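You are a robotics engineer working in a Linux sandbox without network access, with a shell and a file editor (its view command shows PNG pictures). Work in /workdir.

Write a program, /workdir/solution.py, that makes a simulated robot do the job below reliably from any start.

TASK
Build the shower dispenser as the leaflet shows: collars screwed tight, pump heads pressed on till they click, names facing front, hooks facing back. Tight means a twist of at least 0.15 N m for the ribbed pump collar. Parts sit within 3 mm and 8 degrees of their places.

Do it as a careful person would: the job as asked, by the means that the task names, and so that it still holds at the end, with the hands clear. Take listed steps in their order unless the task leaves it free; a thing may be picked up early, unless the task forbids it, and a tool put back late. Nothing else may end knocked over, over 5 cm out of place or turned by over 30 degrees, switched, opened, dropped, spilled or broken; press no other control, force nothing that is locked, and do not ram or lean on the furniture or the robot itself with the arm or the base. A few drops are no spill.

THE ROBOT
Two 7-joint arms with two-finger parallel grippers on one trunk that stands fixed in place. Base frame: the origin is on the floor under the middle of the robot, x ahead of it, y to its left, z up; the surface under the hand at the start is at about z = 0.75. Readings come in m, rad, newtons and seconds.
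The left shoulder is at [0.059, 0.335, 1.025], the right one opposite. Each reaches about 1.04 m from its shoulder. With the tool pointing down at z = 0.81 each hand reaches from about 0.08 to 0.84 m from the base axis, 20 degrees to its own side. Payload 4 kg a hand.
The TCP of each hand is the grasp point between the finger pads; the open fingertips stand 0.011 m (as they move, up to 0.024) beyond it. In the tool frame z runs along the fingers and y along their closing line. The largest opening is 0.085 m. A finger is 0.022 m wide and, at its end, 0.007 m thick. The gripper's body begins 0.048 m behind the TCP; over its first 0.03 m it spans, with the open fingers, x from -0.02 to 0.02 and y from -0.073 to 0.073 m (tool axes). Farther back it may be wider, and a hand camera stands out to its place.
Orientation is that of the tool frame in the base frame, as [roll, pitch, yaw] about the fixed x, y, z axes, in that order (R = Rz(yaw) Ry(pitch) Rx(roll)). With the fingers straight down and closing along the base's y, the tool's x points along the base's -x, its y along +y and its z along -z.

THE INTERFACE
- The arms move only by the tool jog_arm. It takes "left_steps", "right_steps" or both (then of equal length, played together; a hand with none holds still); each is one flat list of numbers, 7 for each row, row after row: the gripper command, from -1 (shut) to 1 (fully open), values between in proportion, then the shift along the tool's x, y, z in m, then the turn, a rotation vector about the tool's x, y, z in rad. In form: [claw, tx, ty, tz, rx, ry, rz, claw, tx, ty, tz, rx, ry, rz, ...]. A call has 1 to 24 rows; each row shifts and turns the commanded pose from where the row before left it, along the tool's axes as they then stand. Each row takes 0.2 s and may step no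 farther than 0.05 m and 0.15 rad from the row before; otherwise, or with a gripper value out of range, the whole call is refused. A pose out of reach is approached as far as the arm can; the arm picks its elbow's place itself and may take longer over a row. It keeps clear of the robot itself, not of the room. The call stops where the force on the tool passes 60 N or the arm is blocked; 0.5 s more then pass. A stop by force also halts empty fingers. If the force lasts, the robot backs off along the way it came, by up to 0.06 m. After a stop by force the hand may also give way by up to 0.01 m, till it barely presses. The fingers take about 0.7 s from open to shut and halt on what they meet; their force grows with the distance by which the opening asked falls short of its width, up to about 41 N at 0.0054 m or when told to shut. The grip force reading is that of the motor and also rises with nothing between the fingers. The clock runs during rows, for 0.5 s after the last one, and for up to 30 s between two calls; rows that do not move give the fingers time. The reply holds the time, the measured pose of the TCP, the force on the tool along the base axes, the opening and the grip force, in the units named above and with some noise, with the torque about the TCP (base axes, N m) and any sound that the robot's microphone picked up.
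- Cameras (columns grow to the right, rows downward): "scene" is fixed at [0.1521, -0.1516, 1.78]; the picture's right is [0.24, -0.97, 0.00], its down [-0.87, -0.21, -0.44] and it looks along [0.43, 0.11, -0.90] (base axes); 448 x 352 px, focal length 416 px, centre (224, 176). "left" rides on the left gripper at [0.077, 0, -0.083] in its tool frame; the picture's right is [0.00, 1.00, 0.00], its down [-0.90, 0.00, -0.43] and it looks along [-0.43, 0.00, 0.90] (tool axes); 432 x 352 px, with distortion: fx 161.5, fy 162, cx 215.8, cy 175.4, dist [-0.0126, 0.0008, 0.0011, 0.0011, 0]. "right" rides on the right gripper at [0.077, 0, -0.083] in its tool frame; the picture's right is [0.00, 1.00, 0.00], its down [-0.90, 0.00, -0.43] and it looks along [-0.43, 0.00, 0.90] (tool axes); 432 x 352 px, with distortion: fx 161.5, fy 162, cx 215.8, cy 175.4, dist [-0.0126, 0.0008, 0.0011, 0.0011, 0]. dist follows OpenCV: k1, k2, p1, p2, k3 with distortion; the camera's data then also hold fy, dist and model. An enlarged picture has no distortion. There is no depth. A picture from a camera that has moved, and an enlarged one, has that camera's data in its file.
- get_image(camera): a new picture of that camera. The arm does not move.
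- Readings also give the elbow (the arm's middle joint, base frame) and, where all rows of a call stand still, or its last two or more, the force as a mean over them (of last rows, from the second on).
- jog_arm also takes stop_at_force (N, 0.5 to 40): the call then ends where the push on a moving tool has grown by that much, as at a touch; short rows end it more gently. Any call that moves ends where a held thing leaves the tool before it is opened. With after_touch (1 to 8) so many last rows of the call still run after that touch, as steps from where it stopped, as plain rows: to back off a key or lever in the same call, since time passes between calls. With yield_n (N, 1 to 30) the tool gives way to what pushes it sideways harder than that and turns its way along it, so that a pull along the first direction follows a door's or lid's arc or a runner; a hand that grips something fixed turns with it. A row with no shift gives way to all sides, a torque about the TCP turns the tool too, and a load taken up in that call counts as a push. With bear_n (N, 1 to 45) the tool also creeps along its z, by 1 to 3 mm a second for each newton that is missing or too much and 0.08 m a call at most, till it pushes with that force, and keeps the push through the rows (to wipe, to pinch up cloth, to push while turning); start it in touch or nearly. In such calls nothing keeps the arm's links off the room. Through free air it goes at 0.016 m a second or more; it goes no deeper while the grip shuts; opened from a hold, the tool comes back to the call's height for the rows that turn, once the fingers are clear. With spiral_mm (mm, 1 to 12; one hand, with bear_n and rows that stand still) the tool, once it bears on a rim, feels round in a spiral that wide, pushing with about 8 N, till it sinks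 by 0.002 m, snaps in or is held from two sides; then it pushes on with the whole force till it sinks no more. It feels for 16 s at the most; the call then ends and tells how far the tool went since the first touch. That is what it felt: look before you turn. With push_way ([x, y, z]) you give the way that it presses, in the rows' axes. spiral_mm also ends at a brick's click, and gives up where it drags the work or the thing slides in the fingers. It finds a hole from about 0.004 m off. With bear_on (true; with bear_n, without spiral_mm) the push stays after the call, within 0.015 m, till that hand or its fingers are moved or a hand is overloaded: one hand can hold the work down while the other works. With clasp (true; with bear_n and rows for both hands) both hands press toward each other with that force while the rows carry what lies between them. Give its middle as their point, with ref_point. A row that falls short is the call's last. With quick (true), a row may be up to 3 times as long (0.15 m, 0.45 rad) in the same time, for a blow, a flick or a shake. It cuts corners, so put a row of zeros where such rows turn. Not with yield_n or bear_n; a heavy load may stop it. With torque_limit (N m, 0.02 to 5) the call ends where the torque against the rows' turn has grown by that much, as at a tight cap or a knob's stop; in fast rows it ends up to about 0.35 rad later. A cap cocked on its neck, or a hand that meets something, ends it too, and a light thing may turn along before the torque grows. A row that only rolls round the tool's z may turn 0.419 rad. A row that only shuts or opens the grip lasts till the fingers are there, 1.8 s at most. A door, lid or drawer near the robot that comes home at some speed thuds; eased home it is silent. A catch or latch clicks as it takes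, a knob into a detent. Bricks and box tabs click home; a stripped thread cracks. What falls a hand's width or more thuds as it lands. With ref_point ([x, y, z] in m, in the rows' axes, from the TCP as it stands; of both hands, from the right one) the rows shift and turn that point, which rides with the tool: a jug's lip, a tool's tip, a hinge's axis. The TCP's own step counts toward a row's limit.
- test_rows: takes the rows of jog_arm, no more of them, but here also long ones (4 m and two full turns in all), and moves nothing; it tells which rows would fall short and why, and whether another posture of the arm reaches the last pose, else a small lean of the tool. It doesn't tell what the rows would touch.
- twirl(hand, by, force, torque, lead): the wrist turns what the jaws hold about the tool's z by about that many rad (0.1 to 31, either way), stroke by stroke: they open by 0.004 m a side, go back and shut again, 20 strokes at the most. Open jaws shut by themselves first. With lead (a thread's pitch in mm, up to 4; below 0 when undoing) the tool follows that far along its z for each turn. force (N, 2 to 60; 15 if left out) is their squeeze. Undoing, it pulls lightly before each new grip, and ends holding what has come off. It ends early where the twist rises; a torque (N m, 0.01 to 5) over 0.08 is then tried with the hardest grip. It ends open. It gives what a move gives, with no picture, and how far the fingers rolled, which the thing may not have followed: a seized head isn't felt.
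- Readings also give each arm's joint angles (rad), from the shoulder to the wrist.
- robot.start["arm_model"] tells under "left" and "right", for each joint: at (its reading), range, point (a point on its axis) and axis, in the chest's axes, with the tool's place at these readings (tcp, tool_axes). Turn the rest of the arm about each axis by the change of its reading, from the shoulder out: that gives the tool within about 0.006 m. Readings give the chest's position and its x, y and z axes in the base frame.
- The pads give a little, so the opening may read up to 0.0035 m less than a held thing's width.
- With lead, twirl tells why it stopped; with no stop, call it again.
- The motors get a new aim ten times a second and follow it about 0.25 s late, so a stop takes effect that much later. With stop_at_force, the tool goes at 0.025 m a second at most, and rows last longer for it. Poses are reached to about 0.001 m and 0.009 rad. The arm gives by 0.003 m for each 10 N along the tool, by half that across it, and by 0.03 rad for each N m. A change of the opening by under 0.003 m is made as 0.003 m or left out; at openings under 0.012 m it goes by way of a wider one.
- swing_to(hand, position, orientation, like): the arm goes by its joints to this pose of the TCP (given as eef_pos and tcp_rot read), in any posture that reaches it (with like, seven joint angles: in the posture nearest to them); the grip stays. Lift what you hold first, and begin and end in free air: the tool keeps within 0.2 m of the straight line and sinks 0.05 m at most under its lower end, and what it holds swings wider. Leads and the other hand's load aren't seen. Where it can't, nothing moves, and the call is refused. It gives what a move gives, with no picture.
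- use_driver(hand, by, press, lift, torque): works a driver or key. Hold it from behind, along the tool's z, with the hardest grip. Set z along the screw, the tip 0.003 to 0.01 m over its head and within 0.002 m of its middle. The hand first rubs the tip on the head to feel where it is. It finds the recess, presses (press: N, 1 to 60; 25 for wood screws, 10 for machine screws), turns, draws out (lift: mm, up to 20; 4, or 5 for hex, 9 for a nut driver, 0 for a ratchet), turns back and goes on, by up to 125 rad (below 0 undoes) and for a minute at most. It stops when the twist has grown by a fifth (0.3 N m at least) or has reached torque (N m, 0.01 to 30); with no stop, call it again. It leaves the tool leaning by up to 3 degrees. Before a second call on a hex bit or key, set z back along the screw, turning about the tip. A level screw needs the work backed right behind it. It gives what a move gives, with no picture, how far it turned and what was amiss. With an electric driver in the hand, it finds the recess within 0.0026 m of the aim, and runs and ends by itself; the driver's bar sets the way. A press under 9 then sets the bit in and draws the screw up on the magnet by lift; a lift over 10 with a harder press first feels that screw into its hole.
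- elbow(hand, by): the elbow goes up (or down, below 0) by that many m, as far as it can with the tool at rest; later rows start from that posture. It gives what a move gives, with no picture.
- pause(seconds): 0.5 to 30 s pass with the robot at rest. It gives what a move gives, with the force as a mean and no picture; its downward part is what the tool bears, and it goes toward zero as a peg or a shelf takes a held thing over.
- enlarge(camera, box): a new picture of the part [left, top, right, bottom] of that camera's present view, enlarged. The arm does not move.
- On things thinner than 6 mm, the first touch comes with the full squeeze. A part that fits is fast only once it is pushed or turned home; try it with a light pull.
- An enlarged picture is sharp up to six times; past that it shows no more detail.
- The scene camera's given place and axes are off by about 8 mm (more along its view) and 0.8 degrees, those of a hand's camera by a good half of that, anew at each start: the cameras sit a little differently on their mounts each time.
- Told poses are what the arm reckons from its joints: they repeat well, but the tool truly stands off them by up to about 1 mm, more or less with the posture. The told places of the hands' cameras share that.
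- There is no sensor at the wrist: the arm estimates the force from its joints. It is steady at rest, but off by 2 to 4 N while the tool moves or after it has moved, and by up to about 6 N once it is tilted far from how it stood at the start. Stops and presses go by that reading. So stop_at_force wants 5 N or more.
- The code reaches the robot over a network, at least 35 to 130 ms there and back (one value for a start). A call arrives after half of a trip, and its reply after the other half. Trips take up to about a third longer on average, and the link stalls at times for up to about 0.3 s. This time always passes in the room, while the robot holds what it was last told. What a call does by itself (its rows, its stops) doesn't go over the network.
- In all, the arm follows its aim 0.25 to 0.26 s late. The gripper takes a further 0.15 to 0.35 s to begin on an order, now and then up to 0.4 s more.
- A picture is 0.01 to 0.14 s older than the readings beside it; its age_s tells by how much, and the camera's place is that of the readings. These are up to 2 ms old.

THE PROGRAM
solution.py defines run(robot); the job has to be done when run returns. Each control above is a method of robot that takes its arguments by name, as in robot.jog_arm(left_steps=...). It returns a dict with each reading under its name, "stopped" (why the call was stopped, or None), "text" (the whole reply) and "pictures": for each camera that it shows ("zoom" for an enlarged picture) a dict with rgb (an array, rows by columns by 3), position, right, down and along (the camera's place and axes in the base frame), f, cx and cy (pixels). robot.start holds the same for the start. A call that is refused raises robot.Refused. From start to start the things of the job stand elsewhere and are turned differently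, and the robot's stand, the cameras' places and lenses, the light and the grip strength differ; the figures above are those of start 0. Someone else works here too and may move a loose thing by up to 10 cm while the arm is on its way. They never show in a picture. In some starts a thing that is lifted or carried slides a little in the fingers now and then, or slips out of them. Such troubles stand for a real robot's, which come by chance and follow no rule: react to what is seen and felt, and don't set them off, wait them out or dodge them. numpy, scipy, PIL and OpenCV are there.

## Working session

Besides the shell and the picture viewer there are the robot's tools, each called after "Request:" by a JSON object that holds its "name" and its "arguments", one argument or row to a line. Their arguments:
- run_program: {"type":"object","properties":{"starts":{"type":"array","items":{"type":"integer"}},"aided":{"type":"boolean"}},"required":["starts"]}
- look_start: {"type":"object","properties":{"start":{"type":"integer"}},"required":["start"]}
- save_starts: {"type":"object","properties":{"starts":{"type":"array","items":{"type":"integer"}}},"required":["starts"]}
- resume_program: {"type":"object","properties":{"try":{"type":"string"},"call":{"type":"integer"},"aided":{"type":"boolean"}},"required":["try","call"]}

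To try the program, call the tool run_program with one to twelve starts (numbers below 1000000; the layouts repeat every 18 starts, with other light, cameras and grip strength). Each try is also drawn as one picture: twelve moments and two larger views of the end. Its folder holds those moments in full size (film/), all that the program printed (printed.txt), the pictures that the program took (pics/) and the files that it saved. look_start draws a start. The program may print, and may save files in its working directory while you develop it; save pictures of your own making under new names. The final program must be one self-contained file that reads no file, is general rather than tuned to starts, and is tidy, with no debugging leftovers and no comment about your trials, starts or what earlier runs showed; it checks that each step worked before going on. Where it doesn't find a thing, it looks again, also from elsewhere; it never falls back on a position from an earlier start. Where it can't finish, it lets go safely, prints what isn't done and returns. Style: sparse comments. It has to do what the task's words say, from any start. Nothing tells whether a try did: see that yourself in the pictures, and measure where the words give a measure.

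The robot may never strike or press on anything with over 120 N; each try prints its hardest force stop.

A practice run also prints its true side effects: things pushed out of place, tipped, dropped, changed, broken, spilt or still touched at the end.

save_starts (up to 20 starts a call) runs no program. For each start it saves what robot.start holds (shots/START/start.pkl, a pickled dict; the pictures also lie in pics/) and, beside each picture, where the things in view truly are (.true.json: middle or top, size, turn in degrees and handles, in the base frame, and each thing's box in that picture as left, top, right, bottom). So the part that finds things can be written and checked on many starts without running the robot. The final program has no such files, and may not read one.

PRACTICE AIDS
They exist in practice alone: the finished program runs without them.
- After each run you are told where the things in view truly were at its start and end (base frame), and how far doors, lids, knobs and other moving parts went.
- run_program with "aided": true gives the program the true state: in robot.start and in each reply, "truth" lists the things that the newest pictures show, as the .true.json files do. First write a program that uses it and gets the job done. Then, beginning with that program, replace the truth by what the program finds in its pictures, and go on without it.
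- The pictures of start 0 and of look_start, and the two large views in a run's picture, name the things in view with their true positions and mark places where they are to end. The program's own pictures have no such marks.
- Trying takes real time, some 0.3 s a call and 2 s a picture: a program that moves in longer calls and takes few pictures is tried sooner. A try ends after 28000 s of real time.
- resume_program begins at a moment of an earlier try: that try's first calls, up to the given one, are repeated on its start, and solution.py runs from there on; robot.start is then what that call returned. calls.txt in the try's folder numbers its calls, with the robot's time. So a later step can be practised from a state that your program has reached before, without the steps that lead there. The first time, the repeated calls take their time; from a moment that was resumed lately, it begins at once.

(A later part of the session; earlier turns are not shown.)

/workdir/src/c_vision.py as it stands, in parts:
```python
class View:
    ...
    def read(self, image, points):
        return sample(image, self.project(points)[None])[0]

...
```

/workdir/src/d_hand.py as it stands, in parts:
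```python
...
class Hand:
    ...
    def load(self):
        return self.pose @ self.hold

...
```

```bash
cd /workdir && cat src/b_parts.py; ls runs/019_start50
```

```text
# The base has its origin in the middle of its top, with x to the back; every part has its origin at its foot.
PITCH = 68
BASE = Shape(
    fillers=[(-30, 30, -128, 128, -34, 0), (-54, -30, -102, 102, -34, -14)],
    frames=[(-30, 30, -128, 128, 0)]
    + [(-23.8, 23.8, y - 23.8, y + 23.8, 0) for y in (-PITCH, 0, PITCH)]
    + [(-49.6, -44.4, y - 20.6, y + 20.6, -14) for y in (-PITCH, 0, PITCH)]
    + [(13.5, 18.5, y - 7.5, y + 7.5, 0) for y in (-113, 113)],
    lines=[((-54, -102, -14), (-54, 102, -14))] + [((-54, y, -14), (-32, y, -14)) for y in (-102, 102)],
    spacing=4)
PLATE = Shape(boxes=[(-1.7, 1.7, -19.9, 19.9, 0.5, 35.7)])
BOTTLE = Shape(
    fillers=[(-22.2, 22.2, -22.2, 22.2, 2, 61), (-18, 18, -18, 18, 61, 67)],
    cones=[(12.2, 73, 12.2, 85)], rings=[(11.4, 85.9), (8.8, 85.9)],
    lines=[((x, y, 3), (x, y, 60)) for x in (-22.4, 22.4) for y in (-22.4, 22.4)]
    + [line for s in (-22.9, 22.9) for z in (1.5, 64)
       for line in (((s, -20, z), (s, 20, z)), ((-20, s, z), (20, s, z)))],
    spacing=2.5)
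SEAL = Shape(cones=[(8, 0, 8, 7.2), (11.85, 7.2, 11.85, 10)],
             rings=[(11.85, 10), (6.15, 10), (11.85, 7.2), (7.2, 0)], spacing=1.2)
PUMP = Shape(
    cones=[(2.6, 0, 2.6, 39), (2.6, 39, 5.7, 45), (5.7, 45, 5.7, 72), (12, 72, 12, 74), (7, 74, 7, 90),
           (3.5, 90, 3.5, 104)],
    rings=[(2.3, 0), (12, 72), (12, 74), (6.8, 90), (2.7, 104.2)], spacing=1.5)
COLLAR = Shape(cones=[(16.1, 0, 16.1, 17.5)], rings=[(16.3, 0), (16, 17.5), (7.55, 17.5)], spacing=1.5)
HEAD = Shape(cones=[(10.3, 0, 10.3, 10.5), (10.3, 10.5, 12.4, 15), (12.4, 15, 12.4, 19)],
             boxes=[(-37.2, -12, -4.05, 4.05, 11.7, 17.6)], rings=[(10.3, 0), (12.4, 19), (12.4, 15)], spacing=1.5)
HOOK = Shape(
    fillers=[(-2, 2, -7, 7, 0, 108), (-2, 26, -7, 7, 105, 108), (23, 26, -7, 7, 84, 108)],
    frames=[(-2, 26, -7, 7, 108), (-2, 2, -7, 7, 0), (23, 26, -7, 7, 84)],
    lines=[line for y in (-7, 7) for line in (
        ((-2, y, 0), (-2, y, 108)), ((2, y, 0), (2, y, 105)), ((2, y, 105), (23, y, 105)),
        ((23, y, 84), (23, y, 105)), ((26, y, 84), (26, y, 108)))])

PADS = Shape(lines=[((11, y, -13.2), (11, y, 12)) for y in (-5.8, 5.8)] + [((11, -5, -13.2), (11, 5, -13.2))], spacing=1)
SHEET = Shape(fillers=[(0, 8, -218, 218, 0, 305)], lines=[((0, -218, z), (0, 218, z)) for z in range(0, 306, 30)],
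              spacing=10)
SHEET_IN_BASE = frame([0.186, 0, -0.044], turn(Y * 24 * DEG))

COLOURS = {"orange": (5, 45, 0.5), "green": (85, 165, 0.3), "blue": (190, 245, 0.35)}  # hues, least saturation
BASE_HEIGHT = 34 * MM
MAT_THICKNESS = 10 * MM


QUARTER, HALF, WHOLE = np.pi / 2, np.pi, 2 * np.pi


class Rest:
    """A way for a part to stand or lie: its origin's height over the mat, its attitude, the holder it stands in."""

    def __init__(self, height, axes=np.eye(3), period=WHOLE, play=0.15, holder=None):
        self.height, self.axes, self.period, self.play = height * MM, axes, period, play * DEG
        self.hidden = holder[2] * MM if holder else -0.05
        self.holder = holder and Shape(boxes=[(-holder[0], holder[0], -holder[1], holder[1], 0, holder[2])])

    def beside_mat(self):
        return Rest((self.height - MAT_THICKNESS) / MM, self.axes, self.period, self.play / DEG)


class Grasp:
    """The tool's pose on a part: fingertips at x and z (mm), slanted from the part's axis and twisted about it."""

    def __init__(self, width, x, z, twist, slant=0, flip=0, centre=0):
        self.width, self.slant = width * MM, slant
        tips = frame([centre * MM, 0, 0], turn(Z * twist * DEG)) @ frame([x * MM, 0, z * MM], turn(Y * slant * DEG))
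        self.pose = tips @ downward(finger_reach(self.width) * Z, flip * DEG)


def slanted(width, twists, *places, centre=0):
    return [Grasp(width, x, z, twist, slant, flip, centre)
            for slant, x, z in places for twist in twists for flip in (0, 180)]


class Kind:
    """In mm: seat is the place in the base, entry how far the part goes in, inside how near its seat it is past
    every rim, hidden how much is then out of sight."""

    def __init__(self, name, shape, period, seat, entry, inside, hidden, grasps, stored=None, standing=None, lying=()):
        self.name, self.shape, self.period, self.grasps = name, shape, period, grasps
        self.seat, self.entry, self.inside, self.hidden = np.multiply(seat, MM), entry * MM, inside * MM, hidden * MM
        self.stored, self.standing, self.lying = stored, standing, list(lying)
        self.top = shape.cloud[:, 2].max()

    def rests(self, anyhow):
        """The way that the part is laid out, or every way that it may have come to rest."""
        if not anyhow:
            return [self.stored or self.standing]
        loose = [rest for rest in (self.standing, *self.lying) if rest]
        return [rest for rest in (self.stored, *loose, *(rest.beside_mat() for rest in loose)) if rest]


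ROUND, SQUARE = range(0, 360, 15), (0, 90, 180, 270)
PLATES = Kind("name plate", PLATE, WHOLE, (-47, 0, -28), 14, 7, 15,
              [Grasp(40, 0, 21, twist) for twist in (0, 180)] + slanted(40, (0, 180), (40, 6.5, 22), (90, -2, 20)),
              stored=Rest(2, period=HALF, play=1, holder=(7, 25, 17)),
              lying=[Rest(1.7, turn(Y * side * QUARTER), HALF) for side in (1, -1)])
BOTTLES = Kind("bottle", BOTTLE, QUARTER, (0, 0, -26), 26, 13, 27,
               [Grasp(46, 0, 40, twist) for twist in SQUARE] + slanted(46, SQUARE, (40, -8.8, 25.5), (90, -16.5, 34)),
               standing=Rest(0, period=QUARTER, play=1), lying=[Rest(23, turn(Y * QUARTER), play=2)])
SEALS = Kind("neck seal", SEAL, 0, (0, 0, 53), 7, 5.2, 7, [Grasp(23.5, 0, 3.3, twist) for twist in ROUND],
             stored=Rest(10, period=0, holder=(7, 7, 10)), standing=Rest(0, period=0))
PUMPS = Kind("pump", PUMP, 0, (0, 0, -9), 72, 40, 71,
             [Grasp(14, 0, 74.9, twist) for twist in ROUND] + slanted(14, (180,), (40, -2.5, 84), (90, -7, 87)),
             stored=Rest(2, period=0, play=0.5, holder=(7, 7, 73)), lying=[Rest(2.6, turn(Y * 82.7 * DEG), play=0.5)])
COLLARS = Kind("collar", COLLAR, 0, (0, 0, 50), 45, 14, -1, [Grasp(31.2, 0, 3, twist) for twist in ROUND],
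               standing=Rest(0, period=0))
HEADS = Kind("pump head", HEAD, WHOLE, (0, 0, 86), 11, 8.8, -1,
             [Grasp(24.7, 0, 4, side + twist) for side in (0, 180) for twist in (-30, -15, 0, 15, 30)],
             standing=Rest(0))
HOOKS = Kind("hook", HOOK, WHOLE, (16, 0, -26), 26, 13, 27,
             [Grasp(28, 0, 94, 270, 10, flip, centre=12) for flip in (0, 180)]
             + slanted(28, (90, 270), (40, 3.5, 94), (90, -4.5, 94), centre=12),
             stored=Rest(1, turn(Y * 3 * DEG), play=1.5, holder=(7, 12, 22)),
             lying=[Rest(7, turn(X * side * QUARTER)) for side in (1, -1)])
# The part that each one goes on, and the height on that part above which it is in sight.
GOES_ON = {SEALS: (BOTTLES, 72 * MM), PUMPS: (SEALS, 7 * MM), COLLARS: (PUMPS, 71 * MM), HEADS: (PUMPS, 78 * MM)}


class Part:
    def __init__(self, kind, pose, rest, quality, colour=None):
        self.kind, self.pose, self.rest, self.quality, self.colour = kind, pose, rest, quality, colour
        self.column = self.in_base = None

    def __str__(self):
        return f"{self.colour} {self.kind.name}" if self.colour else self.kind.name

    @property
    def seated(self):
        return self.in_base is not None

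    @property
    def middle(self):
        return apply(self.pose, self.kind.shape.middle)

    @property
    def cloud(self):
        return apply(self.pose, self.kind.shape.cloud)
calls.txt
film
film.png
log.pkl
log.txt
pics
printed.txt
solution.py
```

```bash
cd /workdir && cat > tmp/calls.py <<'E'
import pickle,sys,numpy as np
np.set_printoptions(precision=1,suppress=True,linewidth=200)
d=sys.argv[1];a,b=map(int,sys.argv[2:4])
C=pickle.load(open(f'/workdir/runs/{d}/log.pkl','rb'))['calls']
T=open(f'/workdir/runs/{d}/calls.txt').read().split('\n')
for i in range(a,b+1):
    c=C[i-1];h='left' if 'left_eef_pos' in c else 'right'
    if c[h+'_eef_pos'] is None: print(i,'pic');continue
    print(i,h[0],np.array(c[h+'_eef_pos'])*1000,np.degrees(c[h+'_tcp_rot']),'w%.1f'%(c[h+'_opening']*1000),np.array(c[h+'_contact_force']),'j7 %.2f'%c[h+'_joint angles'][6],'t%.1f'%c['clock'],(c['stopped'] or '')[:60])
E
python3 tmp/calls.py 019_start50 345 380; sed -n 350,358p runs/019_start50/calls.txt | cut -c1-700
```

```text
345 pic
346 pic
347 r [542.7  92.2 918.7] [-179.6   -0.9  179.6] w31.2 [ 0.5  0.5 -0.2] j7 2.25 t600.4 
348 r [542.7  92.3 919. ] [-179.6   -0.9  179.6] w31.2 [0.6 0.6 0. ] j7 2.25 t601.3 
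349 r [541.8  92.8 876.1] [-179.7   -0.9  179.6] w31.2 [0.5 1.3 0.9] j7 2.24 t606.9 stopped in row 24 (right hand): the force on the tool change
350 r [543.8  92.3 873.9] [179.7  -0.3 -57.7] w31.2 [-1.3 -2.3 15.1] j7 -1.55 t614.0 
351 r [542.8  91.8 873.7] [179.8  -0.2 -88.6] w31.2 [-1.3 -1.4 15.1] j7 -2.05 t615.5 
352 r [543.1  92.7 873.7] [179.8  -0.3 -88.6] w41.6 [ 0.8  1.6 -1.1] j7 -2.05 t617.1 
353 r [541.5  92.2 861.1] [-179.1    0.1   95.8] w41.6 [-0.4 -0.3 -0.6] j7 0.87 t622.4 
354 r [541.   92.2 861.2] [-179.6   -0.6  179.8] w41.6 [ 0.7  0.8 -1.3] j7 2.20 t625.6 
355 r [541.   92.2 861.4] [-179.6   -0.6  179.8] w41.6 [ 0.8  0.9 -1.4] j7 2.20 t626.9 
356 r [543.5  92.5 873.2] [-180.    -0.3  179.8] w41.6 [ 0.2  1.1 -1.8] j7 2.21 t628.1 
357 r [543.4  92.4 873.4] [-180.    -0.3  179.8] w32.8 [ 0.2  1.1 -1.5] j7 2.21 t629.8 
358 r [542.5  94.8 871.2] [-179.6    0.2  -56.8] w32.8 [-3.3 -0.7 15.3] j7 -1.55 t636.7 
359 r [543.2  95.1 870.9] [-179.8    0.3  -87.8] w32.8 [-2.9  1.1 13.6] j7 -2.05 t638.3 
360 r [543.8  95.7 870.8] [-179.8    0.2  -87.8] w41.9 [ 0.7  0.7 -2.1] j7 -2.05 t639.8 
361 r [543.1  91.9 858.6] [-179.5    0.1   95.7] w41.3 [ 0.9  0.7 -0.4] j7 0.85 t645.2 
362 r [543.3  92.1 858.8] [-179.9   -0.5  179.8] w41.3 [ 0.7  0.5 -0.7] j7 2.19 t648.4 
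363 r [543.3  92.2 858.9] [-179.9   -0.5  179.8] w41.3 [ 0.8  0.6 -0.8] j7 2.19 t649.7 
364 r [543.3  96.1 870.8] [-180.     0.2  179.8] w41.3 [ 0.8  0.  -0.6] j7 2.19 t650.9 
365 r [544.4  95.4 871.2] [-179.9    0.2  179.8] w32.3 [ 1.4 -0.9  0.3] j7 2.19 t652.2 
366 r [543.1  95.6 868.3] [-180.    -0.5  -57.1] w31.7 [-4.9 -5.  14.5] j7 -1.58 t659.1 
367 r [543.3  95.7 868.1] [-179.8   -0.3  -77.6] w31.7 [-3.4 -3.5 14.7] j7 -1.91 t660.4 
368 r [543.   95.6 868.1] [-179.9   -0.3  -77.6] w41.6 [ 0.7  0.  -0.5] j7 -1.91 t662.0 
369 r [546.6  93.  859.8] [179.4  -0.1 104. ] w40.8 [ 2.8 -2.5  3.9] j7 0.97 t667.4 
370 r [547.   93.3 863.5] [179.6   0.1 179.1] w41.9 [ 1.4 -3.8  8.4] j7 2.17 t670.8 
371 r [547.   93.2 863.4] [179.6   0.2 179.1] w41.9 [ 1.5 -4.1  8.2] j7 2.17 t672.1 
372 r [545.2  94.1 864.2] [-179.9    0.  -179.8] w41.6 [ 6.2 -4.1  2.1] j7 2.19 t673.3 
373 r [545.1  94.1 864.2] [-179.9    0.  -179.8] w41.6 [ 6.  -4.2  2.1] j7 2.19 t674.6 
374 r [542.4  93.8 865.1] [-179.6   -0.2 -179.9] w41.3 [ 5.2 -5.  -0.5] j7 2.18 t675.8 
375 r [542.5  93.9 865.1] [-179.6   -0.3 -179.9] w41.3 [ 4.7 -5.8  0.5] j7 2.18 t677.1 
376 r [541.7  95.6 866.5] [-179.4    0.  -179.9] w41.3 [ 3.3 -7.2 -1.1] j7 2.18 t678.3 
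377 r [541.8  95.8 866.7] [-179.5    0.  -179.8] w41.3 [ 3.4 -6.9 -1. ] j7 2.18 t679.6 
378 r [538.4 101.  867.9] [ 179.8   -0.2 -179.5] w0.0 [ 1.   1.6 -0.3] j7 2.18 t681.0 
379 r [541.5  94.8 869.6] [ 179.9    0.  -179.9] w42.4 [ 1.1 -6.8  1.6] j7 2.18 t682.3 
380 l [ 482.4  352.4 1015.1] [ 179.7   -0.2 -173.4] w32.8 [ 0.6  0.2 -0.3] j7 2.85 t683.7 
350 614.0 s jog_arm
351 615.5 s jog_arm
352 617.1 s jog_arm
353 622.4 s jog_arm
354 625.6 s jog_arm
355 626.9 s jog_arm
356 628.1 s jog_arm
357 629.8 s jog_arm
358 636.7 s jog_arm
```

```bash
cd /workdir && cat > tmp/dip.py <<'E'
import pickle,sys,numpy as np,glob
np.set_printoptions(precision=1,suppress=True,linewidth=200)
for d in sorted(glob.glob('runs/01[5-9]_*')):
    try: C=pickle.load(open(d+'/log.pkl','rb'))['calls']
    except Exception as e: continue
    out=[]
    for i in range(2,len(C)-2):
        c,p,n=C[i],C[i-1],C[i+1]
        if c.get('right_eef_pos') is None or p.get('right_eef_pos') is None or n.get('right_eef_pos') is None: continue
        if c['right_joint angles'][6]<-1.55 and .039<c['right_opening']<.044 and p['right_opening']<.035 and c['right_eef_pos'][2]<.885:
            k=0
            while C[i-1-k].get('right_contact_force') is not None and C[i-1-k]['right_contact_force'][2]>9: k+=1
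            out.append('%d:%.1f/%d'%(i+1,(n['right_eef_pos'][2]-c['right_eef_pos'][2])*1000,k))
    print(d[5:],' '.join(out))
E
python3 tmp/dip.py; diff <(sed -n '/def twist/,/def is_home/p' src_017/e_job.py | head -50) <(sed -n '/def twist/,/def is_home/p' src/e_job.py)| head -80
```

```text
016_start38 
016_start39 569:-6.6/1 576:-7.8/1 584:-7.9/2 715:-7.3/2 723:-6.8/2 731:-6.4/2
016_start40 493:-9.3/1 500:-8.6/1 508:-9.6/2 541:-7.8/2 549:-8.4/2 561:-8.0/5 595:-7.6/2 607:-7.4/5 619:-6.7/5
016_start41 804:-9.2/2 812:-8.2/2 824:-7.9/5 832:-8.1/2
016_start42 361:-6.7/2 369:-7.3/2 381:-6.6/5 414:-5.7/2 422:-6.4/2 430:-7.4/2 443:-6.8/6 474:-5.8/2 482:-5.9/2 490:-6.1/2
016_start43 439:-8.6/2 451:-7.2/5 463:-6.6/5 505:-8.6/2 517:-7.8/5 525:-7.5/2 561:-7.4/2 569:-8.9/2 582:-7.4/6
016_start44 360:-7.0/6 368:-7.7/2 385:-6.1/5 425:-7.0/6 433:-6.6/2 449:-6.7/8 489:-6.1/2 497:-6.9/2 510:-6.4/6
016_start45 365:-8.4/2 373:-9.5/2 381:-8.7/2 416:-7.3/2 424:-8.7/2 432:-7.2/2 461:-7.2/2 469:-7.1/2 477:-7.1/2
016_start48 332:-9.3/1 339:-10.1/1 351:-8.8/5 386:-8.4/2 394:-8.0/2 402:-8.5/2 437:-8.4/2 445:-7.2/2 453:-8.1/2
016_start49 411:-9.6/1 419:-9.8/2 427:-8.6/2 460:-7.9/2 468:-7.5/2 476:-8.0/2 510:-7.7/2 518:-6.7/2 526:-7.6/2
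016_start50 610:-10.7/2 618:-9.0/2 626:-9.1/2
016_start54 361:-7.1/5 373:-7.8/4 381:-7.4/2 415:-6.7/2 427:-7.1/5 435:-7.1/2 466:-6.3/2 478:-6.2/5 486:-6.0/2
017_start38 468:-10.6/2 476:-10.3/2 484:-10.2/2 538:-9.8/2 546:-10.1/2 558:-8.7/5 598:-9.0/2 606:-8.9/2 614:-8.7/2
017_start39 372:-10.2/1 379:-9.5/1 386:-9.1/1 425:-9.9/2 433:-10.1/2 441:-9.5/2 487:-8.7/2 495:-8.6/2 503:-8.8/2
017_start41 
017_start43 397:-8.9/5 405:-10.8/2 422:-9.4/5 464:-9.6/2 472:-10.4/2 489:-8.4/5 527:-8.8/2 535:-10.3/2 543:-9.5/2
017_start44 476:-9.1/2 484:-9.1/2 497:-8.4/6 557:-7.5/2 575:-8.6/11 583:-8.6/2 614:-8.9/2 622:-8.3/2 635:-7.9/6
017_start50 
019_start38 354:-10.7/2 362:-10.9/2 370:-10.8/2 403:-9.4/2 411:-10.9/2 419:-10.3/2 477:-8.7/2 485:-8.9/2 493:-7.9/2
019_start41 351:-11.6/2 363:-10.6/5 371:-9.7/2 403:-10.0/2 411:-10.8/2 419:-9.8/2 452:-8.6/2 460:-9.7/2 468:-10.7/2
019_start50 352:-12.6/2 360:-12.2/2 368:-8.3/2
019_start55 356:-10.1/2 364:-10.2/2 372:-10.2/2 408:-8.7/2 416:-9.7/2 424:-9.0/2 463:-8.3/2 471:-9.1/2 479:-7.5/2
019_start60 410:-7.9/2 418:-8.2/2 426:-8.8/2 466:-8.2/2 474:-8.1/2 487:-8.2/6 527:-7.9/2 544:-7.6/5 556:-7.3/5
019_start65 364:-9.8/2 372:-10.5/2 380:-8.8/2 413:-9.6/2 421:-9.1/2 429:-9.8/2 464:-8.8/2 472:-8.9/2 480:-9.3/2
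9,10c9,10
<         """Turns on in small steps while the twist grows. The reading holds about 0.15 N m of the wrist's friction."""
<         torques = [0, 0]
---
>         """Turns on in small steps while the twist grows. Returns its reading, which holds about 0.15 N m of friction."""
>         torques = [0]
14,18c14,16
<             if torques[-1] > 0.75 or np.mean(torques[-3:]) > 0.52 or sum(t > 0.28 for t in torques) > 5:
<                 return True
<             if count >= 3 and max(torques[-2:]) < 0.22:
<                 return False
<         return np.mean(torques[-3:]) > 0.3
---
>             if np.mean(torques[-2:]) > 0.52 or count >= 3 and max(torques[-2:]) < 0.22:
>                 break
>         return np.mean(torques[-2:])
27,28c25
<                 hand.grip(0)
<                 if abs(hand.opening - hand.width) > 3.5 * MM:
---
>                 if not hand.take():
31c28,29
<             tight = self.twist(hand, 0.18, min(24, int((start + 2.1) / 0.18) + 1), 0.26) and self.tighten(hand)
---
>             stopped = self.twist(hand, 0.18, min(24, int((start + 2.1) / 0.18) + 1), 0.26)
>             torque = self.tighten(hand) if stopped else 0
32a31
>             tight = torque > (0.36 if turned > THREAD else 0.52)
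40,50c39
<     def press(self, hand, part):
<         """Feels the part's top with the shut fingertips and presses it home. Returns how far it stays proud."""
<         kind = part.kind
<         home = frame(apply(part.pose, Z * kind.top) + finger_reach(0) * Z, turn(Z * hand.attitude(hand.aim)[1]) @ DOWN)
< 
<         def gauge(above):
<             hand.go(shifted(home, above * Z))
<             hand.feel((home - hand.aim)[:3, 3] - 5 * MM * Z, step=3 * MM)
<             return hand.pose[2, 3] - home[2, 3]
< 
<         hand.grip(0)
---
>     def is_home(self, kind, height):
```

```bash
cd /workdir; for r in 60 38 41 55 65; do echo == $r; awk '/\*mount_part r pump head/{on=1} /\*mount_part r hook/{on=0} on' runs/019_start$r/log.txt | grep -v -e look_closely -e 'base True' | sed -e "s/jog_arm //; s/None//g; s/-0\.0\b/0/g" | cut -c1-150 | grep -v '\*pick' | awk -v r=$r '{ if (r==60) print; else if ($0 ~ /inspect|press|!!/ || prev ~ /inspect/) print; prev=$0 }'; done
```

```text
== 60
574/120 *mount_part r pump head 1 t=1094
577/121      true-est pump head [ 0.9 -0.2  0.1] yaw -90.0 tilt 0
583/122   LIH pump head q0.76 [0.5 -0.2 28.2|179.9 0.2 -179.4] w24.8
583/122      true-est pump head [1.1 0.6 0.1] yaw -91.0 tilt 0
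583/122  *put r 1 t=1106
586/124    LIH pump head q0.70 [0.5 0.1 28.3|179.9 0.2 -179.2] w24.8
586/124       true-est pump head [0.6 0.3 0.2] yaw -90.0 tilt 0
586/124   seat [541.4 -56.3 879.9|0 0.0 1.1]
589/124    > 6 [542.5 -56.8 915.5] w24.8 F [0.8, -2.1, 2.4] ['touch']
589/124   lower_in over 7.3 off [ 0.5 -0.4]
590/124   > 30 [542.1 -56.2 911.6] w24.8 F [-0.9, -2.3, 2.4] ['heard: snap', 'touch']
595/124    > 6 [542.8 -55.9 924.6] w0.0 F [-2.4, -1.3, 2.9] ['touch']
596/124    > 40 [543.3 -55.1 924.1] w0.0 F [-0.4, -1.0, 5.5] ['touch']
598/124    > 6 [540.9 -57.2 924.6] w0.0 F [0.0, -0.9, 2.6] ['touch']
599/124   press pump head[541.4 -56.3 879.9|0 0.0 1.1]q0.70 -> 0.0017
600/125   inspect pump head[540.9 -56.2 879.9|-0.1 0.0 0.7]q0.73 -> True
600/125      true-est pump head [0.5 0.3 0.6] yaw -89.0 tilt 2
600/125 *mount_part r pump head 0 t=1134
605/126      true-est pump head [ 22.2 338.8 120. ] yaw -89.0 tilt 2
611/127   LIH pump head q0.74 [-0.2 -0.2 27.9|179.9 -0.2 179.9] w24.8
611/127      true-est pump head [ 22.3 338.7 107.9] yaw -89.0 tilt 2
611/127  *put r 0 t=1149
614/129    LIH pump head q0.37 [-0.5 -0.5 27.6|180.0 -0.1 179.8] w24.5
614/129       true-est pump head [ -1.5  83.2 -39.2] yaw -89.0 tilt 2
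614/129   seat [544.0 -124.2 879.9|0 0.0 1.6]
617/129    > 6 [ 543.2 -123.7  914.1] w24.5 F [0.4, -2.3, 0.7] ['touch']
617/129   lower_in over 6.6 off [-0.1  0. ]
618/129   > 30 [ 543.  -124.4  907.7] w24.5 F [-0.5, -1.4, 3.0] ['heard: snap', 'touch']
621/130   inspect pump head[543.3 -123.9 880.1|0 0 7.6]q0.74 -> True
621/130      true-est pump head [-2.  69.5  0.4] yaw -89.0 tilt 2
621/130 *mount_part r pump head -1 t=1166
624/131      true-est pump head [ 22.1 418.8 119.6] yaw -89.0 tilt 2
630/132   LIH pump head q0.67 [0.2 -0.4 28.1|179.8 -0.1 165.2] w24.1
630/132      true-est pump head [ 22.9 418.6 108. ] yaw -89.0 tilt 2
630/132  *put r -1 t=1178
633/134    LIH pump head q0.69 [0.2 -0.7 28.3|179.8 -0.1 165.2] w24.1
633/134       true-est pump head [ -2.3 150.1 -37. ] yaw -89.0 tilt 2
633/134   seat [545.5 -191.7 879.9|0 0.0 1.6]
635/134    > 6 [ 546.1 -190.6  916.8] w24.1 F [1.0, -3.4, 3.4] ['touch']
635/134   lower_in over 8.6 off [0.2 0.5]
636/134   > 30 [ 545.  -190.5  909.1] w24.1 F [-0.1, -0.3, 1.9] ['heard: snap', 'touch']
639/135   inspect pump head[544.9 -191.8 880.2|0 0 1.6]q0.76 -> True
639/135      true-est pump head [ -3.5 136.1   0.3] yaw -89.0 tilt 2
== 38
537/116   press pump head[545.5 -5.1 879.6|0.0 0.0 -0.3]q0.70 -> 0.0019
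538/117   inspect pump head[544.5 -5.5 879.7|-0.3 0 -0.1]q0.76 -> True
538/117      true-est pump head [-0.1 -0.6  0.8] yaw -90.0 tilt 1
557/122   inspect pump head[544.3 -73.5 879.8|0 0.0 -0.2]q0.78 -> True
557/122      true-est pump head [ 0.1 67.5  0.7] yaw -90.0 tilt 1
577/127   inspect pump head[543.8 -142.1 879.9|0 0 -0.1]q0.74 -> True
577/127      true-est pump head [  0.6 136.1   0.6] yaw -90.0 tilt 1
== 41
499/110   inspect pump head[545.4 96.4 880.6|0.2 0 -0.6]q0.75 -> True
499/110      true-est pump head [-1.  -0.5  0.9] yaw -91.0 tilt 1
525/114   press pump head[545.7 27.9 880.4|0 0.0 0]q0.67 -> 0.0017
526/115   inspect pump head[545.1 27.7 880.5|-0.3 0 -0.3]q0.71 -> True
526/115      true-est pump head [-0.7 68.2  1. ] yaw -91.0 tilt 1
535/117    !! aim_at the pump head has slipped out w0.0 [524.9 -164.7 850.5|179.9 0.0 -179.9]
535/117   !! put the pump head has slipped out w0.0 [524.9 -164.7 850.5|179.9 0.0 -179.9]
569/125   press pump head[546.1 -40.3 880.4|0 0.0 -0.1]q0.66 -> 0.0013
570/126   inspect pump head[546.1 -39.6 880.4|-0.4 0 0.2]q0.67 -> True
570/126      true-est pump head [ -1.7 135.6   1.1] yaw -91.0 tilt 1
== 55
516/111   inspect pump head[544.6 45.5 880.0|-0.1 0.0 0.1]q0.76 -> True
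516/111      true-est pump head [-2.2  0.5  1.5] yaw -90.0 tilt 1
535/116   inspect pump head[545.2 -22.5 879.9|-0.1 0.0 0.2]q0.72 -> True
535/116      true-est pump head [-2.8 68.6  1.6] yaw -90.0 tilt 1
553/121   inspect pump head[545.9 -90.9 880.0|0.0 0.0 0.3]q0.71 -> True
553/121      true-est pump head [ -3.5 137.    1.5] yaw -90.0 tilt 0
== 65
518/114   inspect pump head[543.6 -4.6 880.1|0.0 0.0 0.5]q0.75 -> True
518/114      true-est pump head [-0.2 -0.3  1.4] yaw -90.0 tilt 1
537/119   inspect pump head[545.6 -72.6 880.1|-0.1 0.0 1.0]q0.76 -> True
537/119      true-est pump head [-2.2 67.8  1.4] yaw -90.0 tilt 1
558/124   inspect pump head[546.3 -141.2 880.2|-0.1 0 1.1]q0.73 -> True
558/124      true-est pump head [ -2.9 136.5   1.3] yaw -90.0 tilt 1
```

```bash
cd /workdir && sed -n '/^def refined/,$p' src/c_vision.py; cat dev/show.py; python3 dev/show.py 019_start60 3 1.3 127 129 130
```

```text
def refined(kind, rest, level, pose, views, colour=None, reach=3 * MM, others=()):
    """The part fitted near the pose, as it rests."""
    floor = level + rest.hidden
    spread = [4 * MM, 4 * MM, 0.3 * MM + 0.03 * rest.play, rest.play, rest.play, 0.15 if rest.period else 0]
    others = [(shape, at) for shape, at in others if shape.gap(apply(inverse(at), pose[None, :3, 3])) < 0.15]
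    pose = fit(kind.shape, pose, views, spread, reach=reach, floor=floor, others=others)
    quality = support(kind.shape, pose, views, floor, others)
    cloud = apply(pose, kind.shape.cloud)
    cloud = cloud[cloud[:, 2] > floor + 3 * MM]
    if any((shape.gap(apply(inverse(at), cloud)) < MM).mean() > 0.1 for shape, at in others):
        quality = 0
    if len(views) > 1 and sum(view.shows(apply(pose, kind.shape.middle[None]))[0] for view in views) < 2:
        quality *= 0.75
    if colour:
        quality *= min(1, colour_share(kind.shape, pose, colour, views, floor, others) / 0.7)
    return Part(kind, pose, rest, quality, colour)


def coloured_bodies(colour, level, views, low, high, step=6 * MM):
    """The middles of bottle-sized spaces that show the colour from every side."""
    spans = [np.arange(a, b, step) for a, b in zip((*low, level - 0.01), (*high, level + 0.13))]
    grid = np.stack(np.meshgrid(*spans, indexing="ij"), -1)
    points, (hits, seen) = grid.reshape(-1, 3), np.zeros((2, grid[..., 0].size))
    for view in views:
        shown = view.shows(points)
        mask = view.filled(colour, view.on_level(view.centre, level + 0.06)[0])
        seen += shown
        hits += shown * sample(mask, view.project(grid).reshape(len(grid), -1, 2)).ravel()
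    full = uniform_filter(np.float32((hits > 0.7 * seen) & (seen > 1)).reshape(grid.shape[:3]), 9, mode="constant")
    middles, full = [], full.ravel()
    while full.max() > 0.4 and len(middles) < 2:
        near = np.linalg.norm(points - points[full.argmax()], axis=1) < 0.07
        middles.append(points[near & (full > 0.85 * full.max())].mean(0))
        full[near] = 0
    return middles


def askew_bottles(colour, level, views, low, high, others):
    """Bottles in any attitude and at any height."""
    attitudes = [turn(Z * bearing) @ turn(Y * tilt) @ turn(Z * (roll - bearing))
                 for tilt in np.arange(0, 106, 15) * DEG for roll in np.arange(0, 90, 18) * DEG
                 for bearing in np.linspace(0, WHOLE, max(1, round(22 * np.sin(tilt))), endpoint=False)]
    across, upward = np.arange(-10, 11, 4) * MM, np.arange(-21, 15, 7) * MM
    shifts, parts = np.array(list(itertools.product(across, across, upward))), []
    for middle in coloured_bodies(colour, level, views, low, high):
        near = sorted(views, key=lambda v: -v.shows(middle + 2 * shifts).mean() / v.pixel_size(middle))[:4]
        poses = [frame(middle - axes @ BOTTLE.middle, axes) for axes in attitudes]
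        scores = match(BOTTLE, poses, shifts, near, 2.5 * MM)
        for i in np.argsort(-scores.max(1))[:16]:
            pose = fit(BOTTLE, shifted(poses[i], shifts[scores[i].argmax()]), near, [6 * MM] * 3 + [0.15] * 3,
                       reach=6 * MM)
            rest = Rest((pose[2, 3] - level) / MM, pose[:3, :3], play=3)
            parts.append(refined(BOTTLES, rest, level, pose, views, colour, 3 * MM, others))
            parts[-1].quality -= 0.03
    return parts


def spot(kind, level, views, low, high, colour=None, others=(), anyhow=False, tries=20):
    """Possible parts of a kind in the pictures, the best first and no two in one place."""
    grid, parts = 3.5 * MM if kind is BOTTLES else 2.5 * MM, []
    rests = kind.rests(anyhow or kind is BOTTLES)
    for rest in rests:
        guesses = candidates(kind.shape, rest, level, views, low, high, colour, grid)[:tries // min(3, len(rests))]
        parts += [refined(kind, rest, level, pose, views, colour, 1.3 * grid, others) for _, pose in guesses]
    if kind is BOTTLES and not any(part.quality > 0.57 for part in parts):
        parts += askew_bottles(colour, level, views, low, high, others)
    distinct = []
    for part in sorted(parts, key=lambda p: -p.quality):
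        if all(np.linalg.norm(part.middle - other.middle) > kind.shape.radius for other in distinct):
            distinct.append(part)
    return distinct


def held_pose(kind, hold, view):
    """The held part's pose in the tool frame, and its quality. It may have slid or swung between the pads."""
    shape, axes = kind.shape, view.tool[:3, :3]
    pivot = apply(view.tool, 16 * MM * Z)

    def guesses(axis, angles, shifts, count=3):
        poses = [frame(pivot, turn(axis * a * DEG)) @ shifted(start, -pivot) for a in angles]
        scores = match(shape, poses, shifts, [view], 0.4 * MM, points_used=150)
        best = np.unravel_index(np.argsort(-scores, None)[:count], scores.shape)
        return [shifted(poses[i], shifts[k]) for i, k in zip(*best)]

    def best_of(poses, aside=0.3 * MM, along=MM, swinging=0.002):
        spread = [aside, MM, along, 0.1 * shape.radius, swinging, 0.004]
        poses = [fit(shape, pose, [view], spread, axes, 1.2 * MM, pivot=pivot) for pose in poses]
        return max(((support(shape, pose, [view]), pose) for pose in poses), key=lambda entry: entry[0])

    start, steps = view.tool @ hold, np.arange(-2, 2.1, 0.5)
    rolls = steps if kind in (PUMPS, HOOKS) else [0]
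    quality, pose = best_of([start] + guesses(axes[:, 0], rolls, np.outer(steps, MM * axes[:, 1])), along=0.3 * MM)
    down = np.outer(np.arange(-3, 14), -MM * Z)
    for other, margin in ((best_of(guesses(Z, [0], down)), 0.08),
                          (best_of(guesses(axes[:, 1], range(-16, 17), down), swinging=0.02), 0.15)):
        if other[0] > max(0.42, quality + margin):
            quality, pose = other
    if quality < 0.5:
        anywhere = np.vstack([down + axes[:, 0] * x * MM for x in range(-7, 8)])
        other = best_of(guesses(axes[:, 1], range(-24, 25), anywhere, 12), MM, MM, 0.02)
        if other[0] > max(0.42, quality + 0.08):
            quality, pose = other
    return inverse(view.tool) @ pose, quality


def lettering(pose, view):
    """The face of a name plate that is in view (-1 or 1 along its x), and the height of the white letters on it."""
    side = np.sign(apply(inverse(pose), view.camera[:3, 3])[0])
    spots = np.array(list(itertools.product([2 * side], np.arange(-14, 14, 0.4), np.arange(4, 32, 0.4)))) * MM
    saturation, white = (view.read(image, apply(pose, spots)) for image in (view.saturation, view.smooth.min(2)))
    letters = (saturation < 0.55 * np.median(saturation)) | (white > 1.4 * np.median(white) + 10)
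    return side, np.median(spots[letters, 2]) if letters.mean() > 0.04 else None
# show.py RUN cols scale views... (ranges a-b allowed) -> tmp/a.png
exec(open('/workdir/dev/lib.py').read())
r=Run(sys.argv[1]);ns=[]
for a in sys.argv[4:]:
    p=list(map(int,a.split('-')));ns+=range(p[0],p[-1]+1)
cv2.imwrite('/workdir/tmp/a.png',mont([r.show(n,float(sys.argv[3])) for n in ns],int(sys.argv[2])))
```

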